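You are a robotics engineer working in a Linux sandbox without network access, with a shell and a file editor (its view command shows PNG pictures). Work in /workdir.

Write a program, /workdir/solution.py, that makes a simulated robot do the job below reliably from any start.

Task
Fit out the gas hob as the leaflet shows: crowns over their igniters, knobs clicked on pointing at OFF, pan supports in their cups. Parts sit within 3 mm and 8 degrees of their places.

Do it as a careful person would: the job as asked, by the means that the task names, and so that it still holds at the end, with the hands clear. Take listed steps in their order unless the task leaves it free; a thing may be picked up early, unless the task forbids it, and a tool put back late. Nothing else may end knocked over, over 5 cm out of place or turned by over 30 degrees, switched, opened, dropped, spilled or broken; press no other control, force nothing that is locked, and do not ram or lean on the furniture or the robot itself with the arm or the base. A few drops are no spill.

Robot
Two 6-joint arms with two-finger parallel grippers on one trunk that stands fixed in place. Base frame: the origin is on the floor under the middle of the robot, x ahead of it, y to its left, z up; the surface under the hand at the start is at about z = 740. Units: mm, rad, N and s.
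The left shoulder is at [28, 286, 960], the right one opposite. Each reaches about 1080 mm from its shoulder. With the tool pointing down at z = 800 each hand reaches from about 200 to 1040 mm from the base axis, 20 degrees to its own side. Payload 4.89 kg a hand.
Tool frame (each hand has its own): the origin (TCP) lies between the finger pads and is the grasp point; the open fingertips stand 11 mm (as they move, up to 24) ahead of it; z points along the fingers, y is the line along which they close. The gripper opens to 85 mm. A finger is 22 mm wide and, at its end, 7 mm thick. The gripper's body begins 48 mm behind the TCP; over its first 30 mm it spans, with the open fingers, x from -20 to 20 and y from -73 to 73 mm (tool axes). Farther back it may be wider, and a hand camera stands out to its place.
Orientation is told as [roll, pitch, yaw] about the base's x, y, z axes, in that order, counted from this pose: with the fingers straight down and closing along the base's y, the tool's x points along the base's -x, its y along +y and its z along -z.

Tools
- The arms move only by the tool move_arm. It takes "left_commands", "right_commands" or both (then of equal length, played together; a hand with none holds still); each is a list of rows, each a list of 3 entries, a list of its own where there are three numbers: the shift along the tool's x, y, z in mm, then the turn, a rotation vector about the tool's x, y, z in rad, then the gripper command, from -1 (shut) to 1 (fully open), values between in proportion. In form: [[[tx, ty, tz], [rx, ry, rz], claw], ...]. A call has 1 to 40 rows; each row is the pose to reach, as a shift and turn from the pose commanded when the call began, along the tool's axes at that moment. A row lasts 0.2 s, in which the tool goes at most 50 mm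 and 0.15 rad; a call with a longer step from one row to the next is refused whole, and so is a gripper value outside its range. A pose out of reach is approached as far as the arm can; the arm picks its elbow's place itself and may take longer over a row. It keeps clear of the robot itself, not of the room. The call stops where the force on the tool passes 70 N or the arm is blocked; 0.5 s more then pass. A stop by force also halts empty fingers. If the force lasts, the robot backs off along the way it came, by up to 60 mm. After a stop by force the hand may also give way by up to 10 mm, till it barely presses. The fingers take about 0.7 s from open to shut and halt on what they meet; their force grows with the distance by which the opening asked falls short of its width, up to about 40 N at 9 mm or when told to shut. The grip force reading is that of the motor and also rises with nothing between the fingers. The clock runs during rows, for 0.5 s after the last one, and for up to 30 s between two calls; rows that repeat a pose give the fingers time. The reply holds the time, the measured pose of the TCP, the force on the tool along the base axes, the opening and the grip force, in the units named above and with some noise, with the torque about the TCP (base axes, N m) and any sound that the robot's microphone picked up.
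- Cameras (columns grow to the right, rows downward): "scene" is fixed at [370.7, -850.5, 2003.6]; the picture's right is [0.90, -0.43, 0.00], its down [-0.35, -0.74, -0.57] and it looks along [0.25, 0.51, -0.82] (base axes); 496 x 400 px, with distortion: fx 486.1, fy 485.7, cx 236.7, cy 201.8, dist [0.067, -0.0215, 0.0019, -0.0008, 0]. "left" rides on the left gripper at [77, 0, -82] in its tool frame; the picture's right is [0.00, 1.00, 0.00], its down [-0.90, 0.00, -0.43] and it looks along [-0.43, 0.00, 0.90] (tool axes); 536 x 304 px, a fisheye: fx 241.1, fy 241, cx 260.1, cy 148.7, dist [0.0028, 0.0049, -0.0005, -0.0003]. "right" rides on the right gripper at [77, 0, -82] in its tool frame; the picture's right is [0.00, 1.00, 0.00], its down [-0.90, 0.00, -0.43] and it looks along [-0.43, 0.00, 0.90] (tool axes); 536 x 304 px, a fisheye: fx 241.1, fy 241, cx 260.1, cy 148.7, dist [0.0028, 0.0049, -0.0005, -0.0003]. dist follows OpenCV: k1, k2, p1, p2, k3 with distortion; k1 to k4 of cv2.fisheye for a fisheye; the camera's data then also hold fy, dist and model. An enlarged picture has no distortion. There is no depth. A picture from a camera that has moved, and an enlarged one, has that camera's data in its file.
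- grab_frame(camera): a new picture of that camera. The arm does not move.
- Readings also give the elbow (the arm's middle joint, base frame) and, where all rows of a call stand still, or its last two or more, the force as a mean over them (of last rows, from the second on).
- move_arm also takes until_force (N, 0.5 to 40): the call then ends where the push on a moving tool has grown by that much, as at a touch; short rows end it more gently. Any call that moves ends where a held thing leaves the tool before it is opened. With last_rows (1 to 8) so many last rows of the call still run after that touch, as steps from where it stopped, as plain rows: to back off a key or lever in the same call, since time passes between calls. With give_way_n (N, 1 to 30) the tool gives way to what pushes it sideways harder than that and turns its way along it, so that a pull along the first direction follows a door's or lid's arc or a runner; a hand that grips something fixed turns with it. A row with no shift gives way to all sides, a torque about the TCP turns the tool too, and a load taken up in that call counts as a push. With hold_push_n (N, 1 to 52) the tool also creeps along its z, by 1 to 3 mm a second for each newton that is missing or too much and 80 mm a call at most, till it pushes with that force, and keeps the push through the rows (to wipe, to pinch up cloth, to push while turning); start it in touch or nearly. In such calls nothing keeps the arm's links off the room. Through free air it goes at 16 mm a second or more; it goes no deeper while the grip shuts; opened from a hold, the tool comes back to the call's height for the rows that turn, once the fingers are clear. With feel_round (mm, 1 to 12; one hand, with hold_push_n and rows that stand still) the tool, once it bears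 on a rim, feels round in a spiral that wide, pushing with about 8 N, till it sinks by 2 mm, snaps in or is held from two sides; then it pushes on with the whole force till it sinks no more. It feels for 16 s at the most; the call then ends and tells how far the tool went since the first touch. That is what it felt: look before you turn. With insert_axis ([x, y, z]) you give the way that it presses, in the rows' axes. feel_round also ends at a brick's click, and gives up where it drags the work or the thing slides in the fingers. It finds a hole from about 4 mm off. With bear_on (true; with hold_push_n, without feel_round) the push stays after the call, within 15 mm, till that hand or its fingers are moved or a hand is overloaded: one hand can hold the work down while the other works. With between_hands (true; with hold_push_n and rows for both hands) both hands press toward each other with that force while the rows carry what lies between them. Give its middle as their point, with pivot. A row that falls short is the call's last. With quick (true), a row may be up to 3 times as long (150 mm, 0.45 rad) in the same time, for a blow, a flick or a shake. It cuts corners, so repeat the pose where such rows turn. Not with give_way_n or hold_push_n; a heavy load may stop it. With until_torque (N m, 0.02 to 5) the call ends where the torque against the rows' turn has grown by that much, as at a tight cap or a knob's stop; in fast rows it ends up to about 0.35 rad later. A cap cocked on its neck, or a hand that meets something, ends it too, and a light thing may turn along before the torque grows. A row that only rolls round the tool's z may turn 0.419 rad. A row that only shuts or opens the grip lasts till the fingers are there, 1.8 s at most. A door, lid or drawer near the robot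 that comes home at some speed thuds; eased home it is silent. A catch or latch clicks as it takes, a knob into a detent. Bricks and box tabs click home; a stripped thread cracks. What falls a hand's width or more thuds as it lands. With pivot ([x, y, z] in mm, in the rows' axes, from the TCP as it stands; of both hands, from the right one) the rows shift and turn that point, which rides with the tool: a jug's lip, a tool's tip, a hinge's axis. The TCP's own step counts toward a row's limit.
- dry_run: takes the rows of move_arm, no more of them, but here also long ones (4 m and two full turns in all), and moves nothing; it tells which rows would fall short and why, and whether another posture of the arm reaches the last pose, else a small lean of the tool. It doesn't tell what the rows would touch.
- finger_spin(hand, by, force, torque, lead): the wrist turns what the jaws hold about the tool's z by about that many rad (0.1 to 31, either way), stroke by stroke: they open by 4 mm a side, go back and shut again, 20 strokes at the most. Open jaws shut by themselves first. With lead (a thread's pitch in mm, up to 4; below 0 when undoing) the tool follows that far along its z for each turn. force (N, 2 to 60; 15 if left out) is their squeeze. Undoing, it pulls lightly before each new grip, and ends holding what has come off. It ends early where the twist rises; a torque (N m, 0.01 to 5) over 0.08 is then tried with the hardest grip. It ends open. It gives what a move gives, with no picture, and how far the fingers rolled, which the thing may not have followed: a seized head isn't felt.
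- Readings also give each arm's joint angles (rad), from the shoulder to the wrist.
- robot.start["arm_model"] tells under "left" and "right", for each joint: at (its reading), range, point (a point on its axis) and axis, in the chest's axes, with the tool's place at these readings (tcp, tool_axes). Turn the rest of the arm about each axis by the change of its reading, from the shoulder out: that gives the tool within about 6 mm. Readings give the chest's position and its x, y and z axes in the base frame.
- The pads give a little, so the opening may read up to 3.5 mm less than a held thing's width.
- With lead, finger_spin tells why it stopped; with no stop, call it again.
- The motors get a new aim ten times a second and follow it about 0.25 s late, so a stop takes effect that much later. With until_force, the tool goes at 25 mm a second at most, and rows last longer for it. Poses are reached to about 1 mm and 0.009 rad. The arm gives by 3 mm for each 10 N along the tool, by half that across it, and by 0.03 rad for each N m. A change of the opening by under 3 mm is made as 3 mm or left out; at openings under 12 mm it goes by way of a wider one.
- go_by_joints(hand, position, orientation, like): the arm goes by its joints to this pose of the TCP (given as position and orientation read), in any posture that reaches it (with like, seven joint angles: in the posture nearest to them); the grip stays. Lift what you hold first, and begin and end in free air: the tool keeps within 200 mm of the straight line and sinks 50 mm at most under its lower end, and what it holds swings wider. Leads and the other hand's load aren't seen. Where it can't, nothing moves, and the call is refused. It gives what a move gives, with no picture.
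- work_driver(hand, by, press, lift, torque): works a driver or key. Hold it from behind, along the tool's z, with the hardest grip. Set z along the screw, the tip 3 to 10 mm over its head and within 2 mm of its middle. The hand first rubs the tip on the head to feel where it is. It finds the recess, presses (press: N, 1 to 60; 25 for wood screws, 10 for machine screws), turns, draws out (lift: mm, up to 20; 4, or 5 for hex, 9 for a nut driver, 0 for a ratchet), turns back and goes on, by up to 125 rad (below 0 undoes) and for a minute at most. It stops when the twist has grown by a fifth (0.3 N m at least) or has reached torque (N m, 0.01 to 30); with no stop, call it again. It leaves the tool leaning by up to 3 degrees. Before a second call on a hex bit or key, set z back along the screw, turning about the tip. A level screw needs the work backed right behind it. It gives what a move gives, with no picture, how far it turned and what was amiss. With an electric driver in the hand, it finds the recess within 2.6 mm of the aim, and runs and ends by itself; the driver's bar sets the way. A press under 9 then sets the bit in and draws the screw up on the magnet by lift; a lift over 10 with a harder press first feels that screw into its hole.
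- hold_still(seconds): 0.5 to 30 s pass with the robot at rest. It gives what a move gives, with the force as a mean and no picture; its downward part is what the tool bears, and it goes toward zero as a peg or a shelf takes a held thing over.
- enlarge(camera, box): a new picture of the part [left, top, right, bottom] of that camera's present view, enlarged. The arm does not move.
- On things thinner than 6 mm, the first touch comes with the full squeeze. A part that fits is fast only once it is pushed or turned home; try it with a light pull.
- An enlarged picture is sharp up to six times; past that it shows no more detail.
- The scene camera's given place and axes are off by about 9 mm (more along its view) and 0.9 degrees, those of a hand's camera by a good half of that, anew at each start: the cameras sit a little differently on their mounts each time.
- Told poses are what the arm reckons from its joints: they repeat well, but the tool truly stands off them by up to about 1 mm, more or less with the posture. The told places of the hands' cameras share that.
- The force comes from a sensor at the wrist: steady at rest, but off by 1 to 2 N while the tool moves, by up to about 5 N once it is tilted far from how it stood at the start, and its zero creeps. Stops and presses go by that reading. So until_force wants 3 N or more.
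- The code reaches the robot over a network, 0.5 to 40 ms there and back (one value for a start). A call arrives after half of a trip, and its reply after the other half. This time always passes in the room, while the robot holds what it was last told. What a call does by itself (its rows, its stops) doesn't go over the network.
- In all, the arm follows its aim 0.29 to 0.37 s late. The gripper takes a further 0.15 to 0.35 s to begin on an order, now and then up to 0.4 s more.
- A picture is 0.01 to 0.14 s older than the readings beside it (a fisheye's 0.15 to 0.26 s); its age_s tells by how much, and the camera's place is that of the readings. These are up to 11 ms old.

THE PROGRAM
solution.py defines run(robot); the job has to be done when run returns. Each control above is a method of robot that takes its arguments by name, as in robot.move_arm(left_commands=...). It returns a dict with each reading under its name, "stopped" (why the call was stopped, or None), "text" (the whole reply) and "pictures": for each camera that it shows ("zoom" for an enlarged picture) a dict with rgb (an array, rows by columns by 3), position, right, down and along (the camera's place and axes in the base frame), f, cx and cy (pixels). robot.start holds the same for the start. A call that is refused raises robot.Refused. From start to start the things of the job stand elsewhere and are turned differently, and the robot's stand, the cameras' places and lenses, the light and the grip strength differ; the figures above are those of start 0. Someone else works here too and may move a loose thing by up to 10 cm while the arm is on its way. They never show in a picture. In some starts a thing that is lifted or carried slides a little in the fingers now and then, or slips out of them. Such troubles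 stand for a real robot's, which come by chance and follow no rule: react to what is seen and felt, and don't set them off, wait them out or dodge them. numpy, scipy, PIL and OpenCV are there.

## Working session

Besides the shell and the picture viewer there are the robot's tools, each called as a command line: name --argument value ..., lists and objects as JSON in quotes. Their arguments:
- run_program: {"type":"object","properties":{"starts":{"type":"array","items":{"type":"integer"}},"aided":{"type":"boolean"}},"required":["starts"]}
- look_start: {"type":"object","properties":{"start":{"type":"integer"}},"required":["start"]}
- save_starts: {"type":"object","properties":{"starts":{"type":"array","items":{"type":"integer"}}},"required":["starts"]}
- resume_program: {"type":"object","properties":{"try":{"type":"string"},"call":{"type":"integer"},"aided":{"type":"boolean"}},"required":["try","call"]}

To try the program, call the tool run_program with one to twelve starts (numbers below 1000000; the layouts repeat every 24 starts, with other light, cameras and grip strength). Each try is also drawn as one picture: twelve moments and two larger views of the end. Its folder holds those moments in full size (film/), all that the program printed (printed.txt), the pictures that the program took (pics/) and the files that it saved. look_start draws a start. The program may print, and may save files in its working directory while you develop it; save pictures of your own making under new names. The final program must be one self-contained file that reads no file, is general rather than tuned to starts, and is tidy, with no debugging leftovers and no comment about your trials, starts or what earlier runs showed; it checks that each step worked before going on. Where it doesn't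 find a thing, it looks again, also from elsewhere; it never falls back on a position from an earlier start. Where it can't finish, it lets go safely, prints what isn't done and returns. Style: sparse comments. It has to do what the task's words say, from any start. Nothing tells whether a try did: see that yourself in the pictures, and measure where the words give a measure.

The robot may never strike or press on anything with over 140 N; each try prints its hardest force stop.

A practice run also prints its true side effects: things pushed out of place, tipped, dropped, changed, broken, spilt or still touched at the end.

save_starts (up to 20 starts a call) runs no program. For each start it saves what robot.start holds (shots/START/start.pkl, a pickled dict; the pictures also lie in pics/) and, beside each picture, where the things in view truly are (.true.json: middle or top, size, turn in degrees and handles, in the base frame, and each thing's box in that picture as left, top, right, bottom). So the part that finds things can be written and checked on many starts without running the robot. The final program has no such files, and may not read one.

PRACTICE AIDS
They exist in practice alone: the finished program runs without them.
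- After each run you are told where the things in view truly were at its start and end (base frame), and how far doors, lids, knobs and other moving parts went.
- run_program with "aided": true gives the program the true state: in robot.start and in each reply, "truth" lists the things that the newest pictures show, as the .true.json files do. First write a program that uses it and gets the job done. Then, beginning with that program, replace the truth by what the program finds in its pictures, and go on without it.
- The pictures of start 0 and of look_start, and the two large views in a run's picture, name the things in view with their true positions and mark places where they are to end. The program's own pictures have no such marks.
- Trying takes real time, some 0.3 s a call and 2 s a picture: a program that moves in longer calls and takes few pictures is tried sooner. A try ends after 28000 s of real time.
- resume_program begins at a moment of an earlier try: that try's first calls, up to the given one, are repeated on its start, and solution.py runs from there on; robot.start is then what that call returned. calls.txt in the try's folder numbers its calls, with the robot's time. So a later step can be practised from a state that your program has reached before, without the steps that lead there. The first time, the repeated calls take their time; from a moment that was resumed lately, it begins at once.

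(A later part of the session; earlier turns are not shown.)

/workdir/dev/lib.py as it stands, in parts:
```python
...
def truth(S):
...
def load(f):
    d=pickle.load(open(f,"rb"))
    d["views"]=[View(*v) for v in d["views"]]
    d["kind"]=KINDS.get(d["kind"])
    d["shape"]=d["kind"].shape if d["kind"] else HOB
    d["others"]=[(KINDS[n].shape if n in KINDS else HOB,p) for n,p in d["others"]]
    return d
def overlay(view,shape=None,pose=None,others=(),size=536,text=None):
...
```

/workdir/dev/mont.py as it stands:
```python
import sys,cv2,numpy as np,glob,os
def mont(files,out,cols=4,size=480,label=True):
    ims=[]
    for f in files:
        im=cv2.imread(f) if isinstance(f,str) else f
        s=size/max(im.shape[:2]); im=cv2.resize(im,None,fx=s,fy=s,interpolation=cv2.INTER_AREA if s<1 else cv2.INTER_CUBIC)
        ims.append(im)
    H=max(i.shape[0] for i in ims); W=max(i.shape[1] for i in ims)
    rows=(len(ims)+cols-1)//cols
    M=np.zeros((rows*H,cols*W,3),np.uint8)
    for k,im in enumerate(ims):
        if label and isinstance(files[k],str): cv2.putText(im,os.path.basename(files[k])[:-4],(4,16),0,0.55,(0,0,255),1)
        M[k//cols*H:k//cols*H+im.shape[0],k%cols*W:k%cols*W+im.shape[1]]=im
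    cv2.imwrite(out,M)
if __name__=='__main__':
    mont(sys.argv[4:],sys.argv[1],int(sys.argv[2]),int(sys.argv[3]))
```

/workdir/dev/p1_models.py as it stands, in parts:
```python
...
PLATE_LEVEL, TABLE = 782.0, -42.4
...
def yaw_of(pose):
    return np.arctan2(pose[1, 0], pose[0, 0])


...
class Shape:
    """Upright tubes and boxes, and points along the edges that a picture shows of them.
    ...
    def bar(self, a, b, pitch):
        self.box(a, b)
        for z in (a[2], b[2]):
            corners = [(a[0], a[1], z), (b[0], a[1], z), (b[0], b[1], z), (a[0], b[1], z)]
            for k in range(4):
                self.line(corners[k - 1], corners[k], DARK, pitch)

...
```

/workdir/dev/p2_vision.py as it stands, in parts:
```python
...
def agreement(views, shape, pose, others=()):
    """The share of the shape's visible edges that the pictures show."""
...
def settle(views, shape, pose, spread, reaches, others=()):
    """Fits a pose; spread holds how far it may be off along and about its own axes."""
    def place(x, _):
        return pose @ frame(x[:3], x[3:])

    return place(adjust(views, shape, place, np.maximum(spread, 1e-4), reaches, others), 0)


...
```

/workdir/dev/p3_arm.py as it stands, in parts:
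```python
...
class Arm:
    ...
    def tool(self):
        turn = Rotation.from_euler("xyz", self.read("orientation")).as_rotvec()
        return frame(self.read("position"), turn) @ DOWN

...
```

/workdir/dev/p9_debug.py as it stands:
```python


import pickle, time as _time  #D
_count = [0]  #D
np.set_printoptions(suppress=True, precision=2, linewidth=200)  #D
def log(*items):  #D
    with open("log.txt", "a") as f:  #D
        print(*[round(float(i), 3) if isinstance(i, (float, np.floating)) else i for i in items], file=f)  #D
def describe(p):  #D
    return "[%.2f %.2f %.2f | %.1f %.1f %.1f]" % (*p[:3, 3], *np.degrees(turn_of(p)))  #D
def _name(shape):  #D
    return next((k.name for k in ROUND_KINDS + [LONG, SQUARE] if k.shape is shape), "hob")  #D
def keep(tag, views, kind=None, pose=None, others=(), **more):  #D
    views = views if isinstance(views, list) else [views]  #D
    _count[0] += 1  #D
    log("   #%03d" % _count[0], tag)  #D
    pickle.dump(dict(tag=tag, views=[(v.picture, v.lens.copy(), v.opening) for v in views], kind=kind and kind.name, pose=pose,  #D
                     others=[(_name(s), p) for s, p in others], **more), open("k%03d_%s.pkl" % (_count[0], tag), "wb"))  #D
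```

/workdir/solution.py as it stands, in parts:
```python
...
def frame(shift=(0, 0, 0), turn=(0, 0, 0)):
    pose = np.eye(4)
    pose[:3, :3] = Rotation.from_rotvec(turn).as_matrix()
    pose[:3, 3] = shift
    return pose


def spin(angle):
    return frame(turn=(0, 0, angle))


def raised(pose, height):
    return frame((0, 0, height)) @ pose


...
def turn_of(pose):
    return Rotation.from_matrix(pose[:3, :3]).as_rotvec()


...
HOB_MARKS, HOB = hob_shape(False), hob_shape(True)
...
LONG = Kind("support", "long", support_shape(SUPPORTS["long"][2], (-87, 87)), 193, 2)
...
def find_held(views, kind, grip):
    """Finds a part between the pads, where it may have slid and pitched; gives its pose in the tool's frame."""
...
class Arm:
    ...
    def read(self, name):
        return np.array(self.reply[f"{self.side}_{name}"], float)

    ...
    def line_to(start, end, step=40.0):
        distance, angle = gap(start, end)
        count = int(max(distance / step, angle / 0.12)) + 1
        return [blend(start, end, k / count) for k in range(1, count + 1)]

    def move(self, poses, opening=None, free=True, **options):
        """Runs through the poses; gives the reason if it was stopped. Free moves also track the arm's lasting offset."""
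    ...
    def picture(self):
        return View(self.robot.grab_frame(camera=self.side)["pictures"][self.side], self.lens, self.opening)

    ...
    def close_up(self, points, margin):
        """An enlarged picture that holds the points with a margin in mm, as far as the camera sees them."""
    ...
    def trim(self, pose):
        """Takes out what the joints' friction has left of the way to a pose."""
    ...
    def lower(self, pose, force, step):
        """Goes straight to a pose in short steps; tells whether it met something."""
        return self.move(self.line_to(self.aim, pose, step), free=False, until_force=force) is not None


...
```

View /workdir/v/a.png

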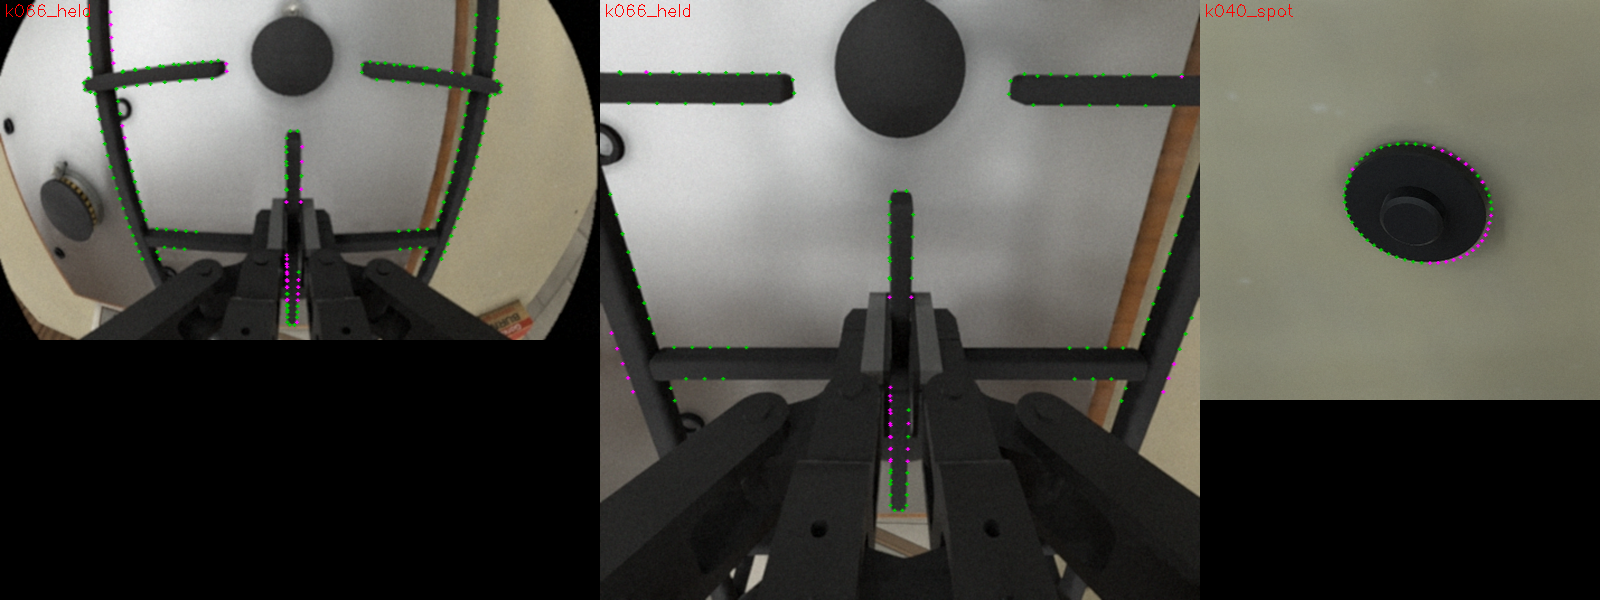

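```bash
cd /workdir; awk '$2>636 && $2<662' runs/015_start7/calls.txt | tr '\n' ';'
```

```text
336 637.0 s move_arm;337 639.1 s move_arm;338 640.1 s move_arm;339 641.7 s move_arm;340 643.1 s move_arm;341 647.7 s move_arm;342 647.8 s grab_frame;343 647.8 s enlarge;344 649.2 s move_arm;345 651.0 s move_arm;346 651.8 s move_arm;347 652.6 s move_arm;348 654.5 s move_arm;349 655.9 s move_arm;350 657.4 s move_arm;351 659.0 s move_arm;352 659.0 s grab_frame;353 659.0 s enlarge;354 660.4 s move_arm;
```

```bash
cd /workdir; cat > dev/x2.py <<'EOF'

def run(robot):
    L = Arm(robot, "left")
    L.claw = -1
    top = L.tool
    def show(name):
        extra = [l[-45:] for l in L.reply["text"].split("\n") if l.startswith(("the left", "heard", "stopped")) and "asked" not in l]
        log(name, (L.tool - top)[:3, 3] + (0, 0, 9), L.read("ft_force"), L.read("wrist_torque"), np.degrees(turn_of(L.tool @ inv(top))), extra)
    def probe(dx, dy, yaw, rows=0, **options):
        p = frame((dx, dy, 0)) @ top @ spin(-np.radians(yaw))
        L.move([p] * 2, free=False)
        L.trim(p)
        L.lower(raised(p, -13), 4, 1.2)
        show(f"{dx} {dy} {yaw}")
        if rows:
            L.move([L.aim] * rows, free=False, **options)
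            L.aim = L.tool
            show(f"   pushed {options}")
        L.move(L.line_to(L.aim, raised(L.aim, top[2, 3] - L.aim[2, 3]), 5), free=False)
        L.aim = L.tool
    for a in ((0, 0, 0), (1, 0, 0), (-1.5, 0, 0), (0, 1, 0), (0, -1, 0), (0, 0, .4), (0, 0, -.4), (1, 1, 0), (1, -1, 0), (2, 0, 0)):
        probe(*a)
    probe(0, 0, 0, 2, hold_push_n=15, feel_round=2)
    probe(-1, 1, 0.4, 2, hold_push_n=15, feel_round=3)
    probe(-1, -1, -0.4, 2, hold_push_n=15, feel_round=3)
    probe(0, 0, 0, 8, hold_push_n=15, give_way_n=1)
    probe(0, 0, 0, 8, hold_push_n=25)
EOF
cat dev/p[1-4]_*.py dev/p9_debug.py dev/x2.py > solution.py
```

```text
(no output)
```

resume_program --try "015_start7" --call 347 --aided true

```text
start 7: the program ran to its end; ended at 769 s after 86 calls; force stops 0; side effects: hob support long is still touched; picture: runs/016_start7/film.png
truly, at the start (base frame, mm): small burner crown middle [740.0, -209.0, 750.0], turned 110.0 degrees; small burner cap middle [848.0, -204.0, 747.0], turned -154.0 degrees; medium burner crown middle [757.0, -300.0, 750.0], turned -6.0 degrees; medium burner cap middle [1053.0, -267.0, 747.0], turned 106.0 degrees; large burner crown middle [738.0, -396.0, 750.0], turned -75.0 degrees; large burner cap middle [1014.0, -499.0, 747.0], turned -166.0 degrees; knob bezel middle [924.0, -237.0, 744.0], turned 155.0 degrees; knob bezel middle [825.0, -371.0, 744.0], turned -177.0 degrees; knob bezel middle [888.0, -333.0, 744.0], turned -91.0 degrees; long pan support middle [642.0, 477.0, 763.0], turned -93.0 degrees; square pan support middle [546.0, -306.0, 763.0], turned 81.0 degrees; hob knob middle [935.0, 356.0, 754.0], turned 72.0 degrees; hob knob middle [902.0, 416.0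, 754.0], turned -155.0 degrees; hob knob middle [764.0, 617.0, 754.0], turned 173.0 degrees
truly, at the end (base frame, mm): small burner crown middle [670.0, 173.0, 793.0], turned -90.0 degrees; small burner cap middle [676.0, 173.0, 803.0], turned -84.0 degrees; medium burner crown middle [845.0, 173.0, 793.0], turned -91.0 degrees; medium burner cap middle [851.0, 173.0, 803.0], turned 136.0 degrees; large burner crown middle [785.0, -43.0, 793.0], turned -90.0 degrees; large burner cap middle [791.0, -42.0, 803.0], turned -128.0 degrees; knob bezel middle [540.0, -10.0, 786.0], turned 135.0 degrees; knob bezel middle [540.0, 140.0, 786.0], turned -137.0 degrees; knob bezel middle [540.0, 65.0, 786.0], turned -61.0 degrees; long pan support middle [765.0, 173.0, 807.0], turned -90.0 degrees; square pan support middle [546.0, -306.0, 763.0], turned 81.0 degrees; hob knob middle [540.0, -10.0, 808.0], turned -90.0 degrees; hob knob middle [540.0, 65.0, 808.0], turned -90.0 degrees; hob knob middle [540.0, 140.0, 808.0], turned -90.0 degrees; hob leaflet middle [1122.0, 46.0, 873.0], turned -93.0 degrees
```

```bash
cd /workdir; cat runs/016_start7/log.txt | cut -c1-260
```

```text
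0 0 0 [-0.7 -0.7  4.3] [-1.   0.3 -7.2] [0.01 0.07 0.02] [ 0.06 -0.17  0.11] []
1 0 0 [0.5 0.  5.2] [-0.2  0.1 -7.7] [0.03 0.07 0.07] [ 0.06 -0.29  0.11] []
-1.5 0 0 [-2.2  0.   0.5] [ 0.5  0.2 -8.2] [0.06 0.12 0.02] [ 0.17 -0.06 -0.  ] []
0 1 0 [-0.9  0.5  4. ] [ 0.   0.3 -8.5] [-0.05  0.22  0.  ] [ 0.11 -0.06  0.11] []
0 -1 0 [-0.6 -1.3  4.3] [-0.5  0.6 -7.8] [0.03 0.09 0.08] [-0.11 -0.06  0.06] []
0 0 0.4 [-1.5  0.   3.8] [-0.3  0.  -8.2] [-0.08  0.14 -0.09] [ 0.17 -0.17  0.4 ] []
0 0 -0.4 [-0.9  0.1  3.6] [ 0.7  0.2 -8.7] [-0.01  0.28  0.01] [ 0.17 -0.34 -0.4 ] []
1 1 0 [1.8 0.8 5.4] [ 0.7  0.5 -7.9] [-0.06  0.16  0.01] [ 0.   -0.29  0.11] []
1 -1 0 [ 0.7 -1.1  5.3] [ 0.7  0.9 -8.5] [-0.15  0.17 -0.01] [ 0.17 -0.29  0.06] []
2 0 0 [ 2.3 -0.7  5.3] [ 0.9 -0.1 -8.4] [0.09 0.11 0.  ] [ 0.06 -0.29  0.17] []
0 0 0 [-1.  -0.4  4. ] [ 0.8 -0.4 -8.8] [0.05 0.29 0.  ] [ 0.11 -0.17  0.11] []
   pushed {'hold_push_n': 15, 'feel_round': 2} [-4.1 -0.3  0. ] [ 1.3  0.5 -5.9] [-0.06 -0.26  0.02] [ 0.17 -0.23 -0.  ] ['went since the first touch: [-3.3, 0.2, -3.6]', 's; the commanded pose is now the measured one']
-1 1 0.4 [-1.2  0.5  3.6] [-0.5 -0.6 -8. ] [-0.07  0.14 -0.12] [-0.11 -0.29  0.29] []
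   pushed {'hold_push_n': 15, 'feel_round': 3} [-4.2 -0.7  0. ] [ 1.1  0.9 -7.4] [-0.14 -0.17 -0.11] [ 0.57 -0.57  0.12] ['ent since the first touch: [-2.9, -1.2, -3.2]', 's; the commanded pose is now the measured one']
-1 -1 -0.4 [-1.5 -0.8  3.6] [-0.4  1.3 -8.7] [0.03 0.06 0.19] [ 0.29 -0.4  -0.23] []
   pushed {'hold_push_n': 15, 'feel_round': 3} [-3.8 -0.1  0.2] [ 1.2 -0.2 -4.4] [0.05 0.1  0.18] [-0.   -0.06 -0.4 ] ['went since the first touch: [-2.5, 1.0, -3.1]', 's; the commanded pose is now the measured one']
0 0 0 [-0.3  0.1  4.3] [ 0.   0.7 -8.4] [-0.05  0.2   0.04] [ 0.   -0.06  0.  ] []
   pushed {'hold_push_n': 15, 'give_way_n': 1} [-2.2 -0.5 -0.2] [1.3 1.  6.1] [ 0.01  0.19 -0.05] [ 0.17 -0.29 -0.11] []
0 0 0 [-0.1  0.5  3.7] [ 0.8  0.3 -8.6] [-0.04  0.25  0.  ] [ 0.4  -0.23 -0.23] []
   pushed {'hold_push_n': 25} [-2.2 -0.3  0.6] [-12.8   2.8  15.5] [0.14 0.17 0.01] [ 0.34 -0.46  0.  ] []
```

```bash
cd /workdir; cat > /tmp/a.py <<'EOF'
exec(open("/workdir/dev/lib.py").read())
for d in sorted(glob.glob("/workdir/runs/01[45]_start*")):
    S=int(d.split("start")[1])
    t=[t for t in truth(S) if "long" in t["name"]]
    fs=[f for f in sorted(glob.glob(d+"/k*_sight.pkl")) if pickle.load(open(f,"rb"))["kind"]=="long support"]
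    hs=[f for f in sorted(glob.glob(d+"/k*_held.pkl")) if pickle.load(open(f,"rb"))["kind"]=="long support"]
    if not fs or not t: continue
    k=load(fs[0]); h=load(hs[0]); v=k["views"][0]
    T=frame(t[0]["centre"],(0,0,yaw_of(k["pose"])))
    e=inv(T)@k["pose"]
    g=inv(h["views"][0].tool)@h["pose"]
    L=open(d+"/log.txt").read().split("== long support")[1].split("\n")
    print(S, "err in tool", (v.tool[:3,:3].T@(k["pose"][:3,3]-np.array(t[0]["centre"])+(0,0,23.3))).round(1), "grip", g[:3,3].round(1), "lens",(v.lens*[1,1,1,1e3,1e3,1e3,1e3]).round(1), [l[5:24] for l in L if l.startswith("down")][:1], fs[0][-13:-10])
EOF
python3 /tmp/a.py
```

```text
0 err in tool [1.  0.2 0. ] grip [-20.3  -0.1  56.3] lens [-4.2  4.9  2.5  3.8 -3.  -2.8 -4.2] ['[ 0.52 -0.08 -0.15]'] 073
12 err in tool [0.8 0.4 1. ] grip [18.6 -0.  56.2] lens [ 2.   0.3 -2.6  5.8  1.5  2.2 -1.2] ['[-0.02  0.08 -0.12]'] 071
3 err in tool [ 0.4 -0.3  0.3] grip [-19.4  -0.5  56.4] lens [ 0.7 -3.4 11.6 11.1 10.   4.8 -3.2] ['[ 0.05 -0.14 -0.05]'] 064
4 err in tool [0.8 1.2 0. ] grip [-19.5   0.2  57.3] lens [  1.7  -2.  -11.4  -4.    1.9   6.8  -1.5] [] 087
5 err in tool [-0.3  0.1  0.2] grip [-18.9   1.1  52.5] lens [ 0.9 -1.5  2.2  1.7  5.9  2.  -2.8] [] 067
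6 err in tool [ 1.8 -0.3  0.1] grip [18.1 -0.4 51.3] lens [-0.7 -5.6  4.6  1.2  7.2 -1.5 -1.7] ['[0.69 0.49 0.01] [ '] 083
10 err in tool [0.8 0.6 0.1] grip [-19.5   0.2  56.1] lens [  1.6  -1.8 -11.2  -8.6   4.8  -4.4  -2.8] ['[ 0.11 -0.11 -0.12]'] 064
11 err in tool [1.2 0.4 1. ] grip [-19.1  -0.1  55.8] lens [-3.8 -0.9  2.4 -4.8 -6.4  3.  -1.8] ['[ 0.23 -0.07 -0.15]'] 068
13 err in tool [1.2 0.1 0.5] grip [-19.5  -0.   56.6] lens [ 1.1  0.1  0.6 -3.9  1.1 -0.4 -1. ] ['[ 0.06  0.74 -0.05]'] 068
14 err in tool [1.3 1.2 0.3] grip [-20.6   0.3  55.4] lens [ 6.3 -1.5  4.3 -1.8 -5.  -0.1 -1.2] ['[-0.29  0.58  0.16]'] 070
16 err in tool [-0.9  1.   0.2] grip [-18.   -0.3  56.4] lens [ 1.3 -0.   2.   1.5 -0.9 -2.6 -0.8] ['[-0.62 -0.58  2.84]'] 126
17 err in tool [-1.3 -0.5  1.2] grip [-17.1  -0.1  57. ] lens [ 6.1  3.6  0.1  5.9  1.2  0.2 -2.7] ['[-0.05 -0.2   2.64]'] 067
18 err in tool [ 0.4 -0.3 -0. ] grip [-19.3  -0.1  56. ] lens [  1.4  -5.4  -5.6  -2.6 -14.4   4.6  -0.3] ['[ 0.02  0.14 -0.15]'] 063
7 err in tool [-1.3  0.2  0.3] grip [-17.2   0.2  56.3] lens [-1.2  1.  -2.   1.1  5.2 -2.3 -1.5] ['[-0.42 -0.14  3.94]'] 065
8 err in tool [0.3 1.5 0.7] grip [-18.8   0.3  56. ] lens [  4.6   1.4   2.5 -13.5   3.1  -0.5  -2.3] ['[-0.27 -0.48 -0.13]'] 069
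```

```bash
cd /workdir; cat > /tmp/a.py <<'EOF'
exec(open("/workdir/dev/lib.py").read())
ims=[]
for run,n in (("015_start7",65),("015_start8",69)):
    d=load(glob.glob(f"/workdir/runs/{run}/k{n:03d}_*.pkl")[0])
    v=d["views"][1]
    print(v.image.shape)
    ims.append(overlay(v,d["shape"],d["pose"],d["others"],800,run))
    for dx in (-3,-2,-1,0,1,2,3):
        p=settle(d["views"],d["shape"],d["pose"]@frame((dx,0,0)),(.01,1,1,0,0,0.01),(1,0.5))
        print(run,dx,describe(inv(d["pose"])@p),[round(agreement([w],d["shape"],p),2) for w in d["views"]])
mont(ims,"/workdir/v/a.png",2,800)
EOF
python3 /tmp/a.py
```

```text
(536, 536, 3)
015_start7 -3 [-3.00 -0.01 -0.32 | 0.0 -0.0 -0.0] [0.63, 0.59]
015_start7 -2 [-2.00 -0.01 -0.44 | 0.0 -0.0 -0.0] [0.6, 0.6]
015_start7 -1 [-1.00 -0.01 -0.40 | 0.0 0.0 -0.0] [0.71, 0.72]
015_start7 0 [0.00 0.01 0.13 | 0.0 0.0 0.0] [0.97, 0.95]
015_start7 1 [1.00 0.01 0.28 | 0.0 -0.0 0.0] [0.68, 0.51]
015_start7 2 [2.00 -0.00 -0.13 | 0.0 0.0 0.0] [0.58, 0.57]
015_start7 3 [3.00 -0.01 -0.23 | 0.0 -0.0 0.0] [0.56, 0.57]
(536, 536, 3)
015_start8 -3 [-3.00 0.00 -0.08 | -0.0 0.0 0.0] [0.57, 0.55]
015_start8 -2 [-2.00 -0.00 -0.04 | -0.0 -0.0 0.0] [0.61, 0.56]
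015_start8 -1 [-1.00 -0.00 0.04 | -0.0 -0.0 0.0] [0.68, 0.58]
015_start8 0 [-0.00 0.00 0.02 | -0.0 -0.0 0.0] [0.96, 0.92]
015_start8 1 [1.00 -0.00 -0.19 | -0.0 0.0 0.0] [0.71, 0.7]
015_start8 2 [2.00 -0.01 -0.18 | -0.0 0.0 0.0] [0.63, 0.61]
015_start8 3 [3.00 -0.01 -0.12 | -0.0 0.0 0.0] [0.65, 0.6]
```

View /workdir/v/a.png

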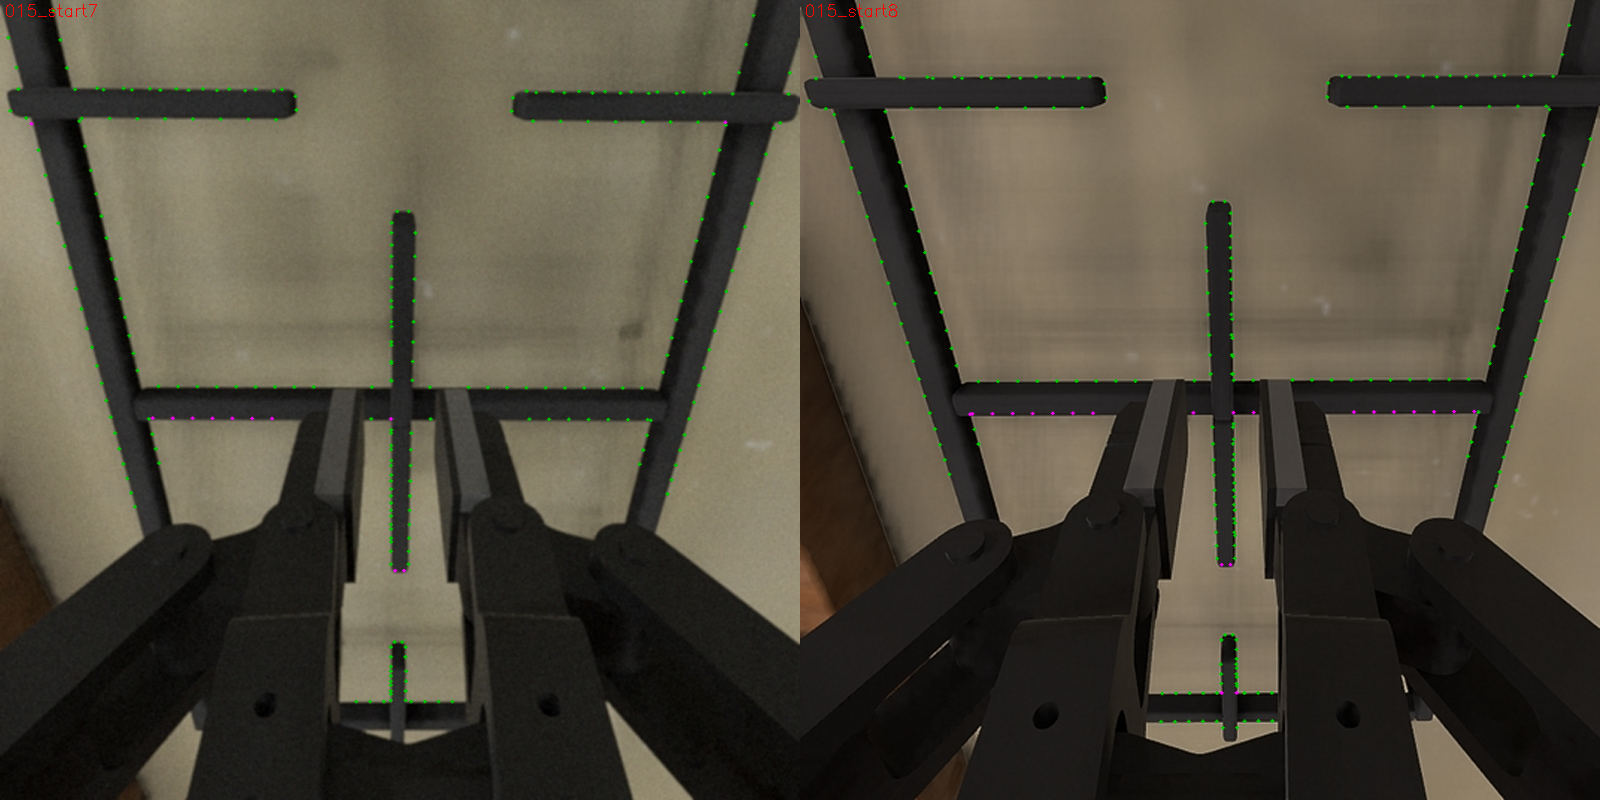

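```bash
cd /workdir; grep " lens " runs/015*/log.txt | sed 's/runs.015_//; s/.log.txt//' | cut -c1-150 | grep left
```

```text
start10:left lens [  1.65  -1.77 -11.24  -8.64   4.85  -4.43  -2.85] [714.32 -34.31 782.39] 0.001 [1.   1.   1.   0.98 0.94 0.95 0.93 0.92 0.97 0.99 0
start11:left lens [-3.78 -0.89  2.45 -4.8  -6.42  3.04 -1.75] [714.89  65.54 781.58] 0.002 [1.   1.   0.99 0.99 0.98 0.98 0.99 0.99 0.97 0.99 0.97 0.9
start13:left lens [ 1.09  0.07  0.57 -3.91  1.12 -0.42 -1.04] [714.36  14.73 782.18] -0.002 [1.   1.   1.   0.99 0.97 0.99 0.87 0.97 0.95 0.99 0.97 0.
start14:left lens [ 6.31 -1.47  4.3  -1.81 -5.01 -0.06 -1.18] [714.57 -34.08 781.74] 0.002 [0.89 0.91 0.99 0.94 0.94 0.96 0.88 0.9  0.89 0.96 0.94 0.9
start15:left lens [-2.37 -2.57 -3.88  1.71  4.87  4.96 -1.67] [715.9  -35.95 782.78] 0.002 [0.99 1.   0.86 0.86 0.94 0.89 0.88 0.94 0.93 0.88 0.8  0.8
start16:left lens [ 1.26 -0.01  1.96  1.47 -0.87 -2.61 -0.83] [716.43 -34.13 782.36] 0.001 [1.   1.   1.   0.99 0.97 0.99 0.96 0.97 0.97 0.99 0.97 0.9
start17:left lens [ 6.05  3.59  0.08  5.88  1.23  0.25 -2.67] [716.88 -33.01 781.3 ] 0.002 [1.   0.99 0.99 0.99 0.98 0.99 0.98 1.   0.96 0.98 0.97 0.9
start18:left lens [  1.39  -5.35  -5.62  -2.65 -14.41   4.62  -0.29] [714.91 -85.6  782.79] 0.0 [1.   1.   0.99 0.98 1.   0.97 0.97 0.99 0.96 0.99 0.9
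start19:left lens [-3.1  -0.7  -0.03 -1.24 -0.2  -4.75 -2.19] [714.18  14.62 782.42] 0.0 [1.   1.   1.   0.98 0.95 0.97 0.98 1.   0.98 0.99 0.98 0.95 
start7:left lens [-1.15  0.98 -2.04  1.09  5.22 -2.34 -1.46] [717.07  64.19 782.2 ] -0.001 [1.   0.99 0.98 0.94 0.98 0.98 0.99 0.99 1.   1.   0.94 0.9
start8:left lens [  4.58   1.38   2.47 -13.47   3.14  -0.5   -2.35] [715.93  66.31 781.91] 0.001 [1.   1.   0.99 0.98 0.96 0.96 0.97 1.   0.97 1.   0.
start9:left lens [-5.87 -3.26 -4.93  2.46 -0.93 -5.34 -2.38] [714.97  14.71 782.62] 0.001 [0.92 1.   0.99 0.98 0.94 0.97 0.92 0.95 0.97 0.97 0.96 0.92
```

```bash
cd /workdir; for s in 16 17 8; do echo "## $s"; grep -v '^   #' runs/015_start$s/log.txt | awk '/== square/{exit} {a[NR]=$0} END{for(i=NR-7;i<NR;i++) print a[i]}' | cut -c1-100; grep -v '^   #' runs/015_start$s/log.txt | grep -A2 "inspect long" | cut -c1-100; grep -A8 "== left knob" runs/015_start$s/log.txt | grep -E "^(held|target|push)" | cut -c1-70; done
```

```text
## 16
down [-0.54 -0.59  2.58] [-1.1 -0.5 -6.6] 0
held [-0.02 0.02 -0.03 | 0.0 0.0 -0.0] 0.857 6.0
target [-0.21 -0.34 -0.03 | 0.0 0.0 -0.0] 0.714
trim [-0.49  0.48  9.27] [-0.6  0.5 -8.1]
down [-0.59 -0.82  0.17] [-1.2  0.5 -7.1] 0
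sight long support [0.30 0.03 -0.36 | 0.0 -0.1 0.0] 0.876
seated? [0.30 0.03 -0.36 | 0.0 -0.1 0.0]
inspect long support left
sight long support [0.37 0.41 -0.70 | 0.2 -0.1 0.0] 0.912
seated? [0.37 0.41 -0.70 | 0.2 -0.1 0.0]
held [-0.14 -0.37 -0.16 | -0.1 -0.4 -0.0] 0.94 12.0
target [-0.00 0.00 0.00 | 0.0 0.0 0.0] 0.0
## 17
held [-1.83 -0.12 0.50 | 0.1 0.0 -0.0] 0.941 6.0
target [-0.79 -0.62 -0.01 | 0.0 0.0 -0.0] 0.7
trim [-0.58  0.5   9.08] [-1.  -0.4 -8.8]
down [ 0.12 -0.    2.48] [ 0.1 -0.4 -8.6] 0
down [-0.38 -0.3   0.08] [-1.  -0.2 -8.2] 0
sight long support [0.19 -0.07 -0.38 | -0.1 -0.3 -0.0] 0.908
seated? [0.19 -0.07 -0.38 | -0.1 -0.3 -0.0]
inspect long support left
sight long support [0.26 0.29 -0.85 | 0.1 -0.1 -0.0] 0.898
seated? [0.26 0.29 -0.85 | 0.1 -0.1 -0.0]
held [1.19 0.97 -0.20 | -0.0 -0.3 0.0] 0.961 12.1
target [0.00 0.00 0.00 | 0.0 0.0 0.0] 0.0
## 8
shut 6.1 6 42.4 [-1.1 -1.3  0.3] [ 0.13 -0.26 -0.39]
held [0.03 -0.07 0.76 | -0.1 -0.1 -0.0] 0.914 6.1
target [-0.21 0.68 -0.16 | 0.0 0.0 -0.0] 0.701
trim [-0.17 -0.28  8.97] [-0.2  0.5 -8.3]
down [-0.27 -0.48 -0.13] [-0.1  1.2 -7.3] 0
sight long support [0.01 0.80 -0.84 | -0.0 -0.2 -0.0] 0.89
seated? [0.01 0.80 -0.84 | -0.0 -0.2 -0.0]
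inspect long support left
sight long support [0.22 0.61 -1.04 | 0.0 -0.2 0.0] 0.927
seated? [0.22 0.61 -1.04 | 0.0 -0.2 0.0]
held [-0.11 0.44 -0.00 | -0.0 1.0 0.1] 0.986 12.0
target [0.02 0.16 -0.00 | 0.0 0.0 -0.0] 0.857
```

```bash
cd /workdir; cat > dev/x2.py <<'EOF'

def run(robot):
    L = Arm(robot, "left")
    L.claw = -1
    L.lens[:] = [-1.15, 0.98, -2.04, 1.09e-3, 5.22e-3, -2.34e-3, -1.46e-3]
    hob0 = frame((717.07, 64.19, 782.2), (0, 0, -0.001))
    top = L.tool
    grip = inv(top) @ raised(hob0 @ frame((49.4, 108.1, 0)), 9)
    for h in (0, 29, 70, 29, 0):
        L.move(L.line_to(L.aim, raised(top, h), 10), free=False)
        robot.hold_still(seconds=1)
        r = robot.grab_frame(camera="left"); L.reply = dict(L.reply, **{k: v for k, v in r.items() if k.startswith("left_")})
        views = [L.picture(), L.close_up(L.tool[:3, 3], 70)]
        g, sh = find_held(views, LONG, grip)
        others = [(LONG.shape, views[0].tool @ g)]
        hob = settle(views, HOB_MARKS, hob0, (3, 3, 0.3, 0, 0, 0), (2, 1, 0.5), others)
        hobz = settle(views, HOB_MARKS, hob0, (3, 3, 3, 0.01, 0.01, 0.01), (2, 1, 0.5), others)
        t = [t for t in r["truth"] if "long" in t["name"]]
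        log(h, "tool", views[0].tool[:3, 3], "part", describe(views[0].tool @ g), round(sh, 2), "hob", describe(hob), describe(hobz), round(agreement(views, HOB_MARKS, hob, others), 2), t and t[0]["centre"])
        keep("held", views, None, hob, others=others)
EOF
cat dev/p[1-4]_*.py dev/p9_debug.py dev/x2.py > solution.py
```

```text
(no output)
```

resume_program --try "015_start7" --call 347 --aided true

```text
start 7: the program ran to its end; ended at 669 s after 26 calls; force stops 0; side effects: hob support long is still touched; picture: runs/017_start7/film.png
truly, at the start (base frame, mm): small burner crown middle [740.0, -209.0, 750.0], turned 110.0 degrees; small burner cap middle [848.0, -204.0, 747.0], turned -154.0 degrees; medium burner crown middle [757.0, -300.0, 750.0], turned -6.0 degrees; medium burner cap middle [1053.0, -267.0, 747.0], turned 106.0 degrees; large burner crown middle [738.0, -396.0, 750.0], turned -75.0 degrees; large burner cap middle [1014.0, -499.0, 747.0], turned -166.0 degrees; knob bezel middle [924.0, -237.0, 744.0], turned 155.0 degrees; knob bezel middle [825.0, -371.0, 744.0], turned -177.0 degrees; knob bezel middle [888.0, -333.0, 744.0], turned -91.0 degrees; long pan support middle [642.0, 477.0, 763.0], turned -93.0 degrees; square pan support middle [546.0, -306.0, 763.0], turned 81.0 degrees; hob knob middle [935.0, 356.0, 754.0], turned 72.0 degrees; hob knob middle [902.0, 416.0, 754.0], turned -155.0 degrees; hob knob middle [764.0, 617.0, 754.0], turned 173.0 degrees
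truly, at the end (base frame, mm): small burner crown middle [670.0, 173.0, 793.0], turned -90.0 degrees; small burner cap middle [676.0, 173.0, 803.0], turned -84.0 degrees; medium burner crown middle [845.0, 173.0, 793.0], turned -91.0 degrees; medium burner cap middle [851.0, 173.0, 803.0], turned 136.0 degrees; large burner crown middle [785.0, -43.0, 793.0], turned -90.0 degrees; large burner cap middle [791.0, -42.0, 803.0], turned -128.0 degrees; knob bezel middle [540.0, -10.0, 786.0], turned 135.0 degrees; knob bezel middle [540.0, 140.0, 786.0], turned -137.0 degrees; knob bezel middle [540.0, 65.0, 786.0], turned -61.0 degrees; long pan support middle [768.0, 173.0, 814.0], turned -90.0 degrees; square pan support middle [546.0, -306.0, 763.0], turned 81.0 degrees; hob knob middle [540.0, -10.0, 808.0], turned -90.0 degrees; hob knob middle [540.0, 65.0, 808.0], turned -90.0 degrees; hob knob middle [540.0, 140.0, 808.0], turned -90.0 degrees; hob leaflet middle [1122.0, 46.0, 873.0], turned -93.0 degrees
```

```bash
cd /workdir; grep -v '^   #' runs/017_start7/log.txt | cut -c1-260
```

```text
0 tool [751.69 172.32 846.51] part [768.71 172.08 790.23 | -0.4 -0.0 -0.1] 0.8 hob [716.75 64.58 782.22 | -0.0 -0.0 -0.1] [716.69 64.52 781.96 | -0.1 -0.1 -0.1] 0.8 [768.0, 173.0, 814.0]
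29 tool [751.76 171.71 875.68] part [768.71 171.50 819.34 | -0.4 0.1 -0.1] 0.85 hob [716.93 63.83 782.23 | -0.0 0.0 -0.1] [716.94 64.11 782.69 | -0.2 0.1 -0.2] 0.76 [768.0, 172.0, 843.0]
70 tool [751.67 171.8  916.19] part [768.69 171.57 859.92 | -0.3 -0.0 -0.1] 0.89 hob [716.76 64.06 782.12 | -0.0 0.0 -0.1] [716.94 63.60 781.26 | -0.1 -0.1 -0.0] 0.9 [768.0, 172.0, 884.0]
29 tool [751.67 172.   874.99] part [768.72 171.77 818.74 | -0.4 -0.0 -0.1] 0.86 hob [716.78 63.76 782.23 | -0.0 -0.0 -0.1] [716.76 64.05 782.62 | -0.2 0.1 -0.2] 0.8 [768.0, 172.0, 843.0]
0 tool [752.16 172.31 845.98] part [769.15 172.05 789.69 | -0.4 0.0 -0.1] 0.82 hob [716.69 64.76 782.21 | -0.0 -0.0 -0.1] [716.74 64.38 781.72 | -0.1 -0.1 -0.1] 0.8 [768.0, 173.0, 814.0]
```

```bash
cd /workdir; grep -m2 "== small cap" runs/015_start15/log.txt | cut -c1-150; grep "lens" runs/015_start15/log.txt | cut -c1-100; cat > /tmp/a.py <<'EOF'
exec(open("/workdir/dev/lib.py").read())
ims=[]
d=load(glob.glob(f"/workdir/runs/015_start15/k041_*.pkl")[0])
v=d["views"][0]
hob=d["others"][0][1]
S=Shape(); S.bar((-234,-235,TABLE),(234,235,-1),4); S.looks[:]=0
ims.append(overlay(v,S,hob,(),600,"15"))
print(describe(v.tool))
d=load(glob.glob(f"/workdir/runs/015_start15/k039_*.pkl")[0])
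ims.append(overlay(d["views"][0],S,hob,(),900,"15"))
mont(ims,"/workdir/v/a.png",2,700)
EOF
python3 /tmp/a.py
```

```text
== small cap right True [ 955.28 -303.81] [ 0.1  -0.12 -2.26] [ 0.02 -0.15 -1.72] t 316.1
== small cap right True [ 954.59 -304.18] [-0.   -0.    0.85] [0.  0.  1.2] t 336.8
right lens [ 2.87  1.28 -5.59 -4.32 -3.72  2.93  0.83] [714.7  -34.45 784.32] -0.0 [1.   1.   0.99 0
left lens [-2.37 -2.57 -3.88  1.71  4.87  4.96 -1.67] [715.9  -35.95 782.78] 0.002 [0.99 1.   0.86 0
[954.94 -303.94 807.49 | -75.9 -163.1 -0.1]
```

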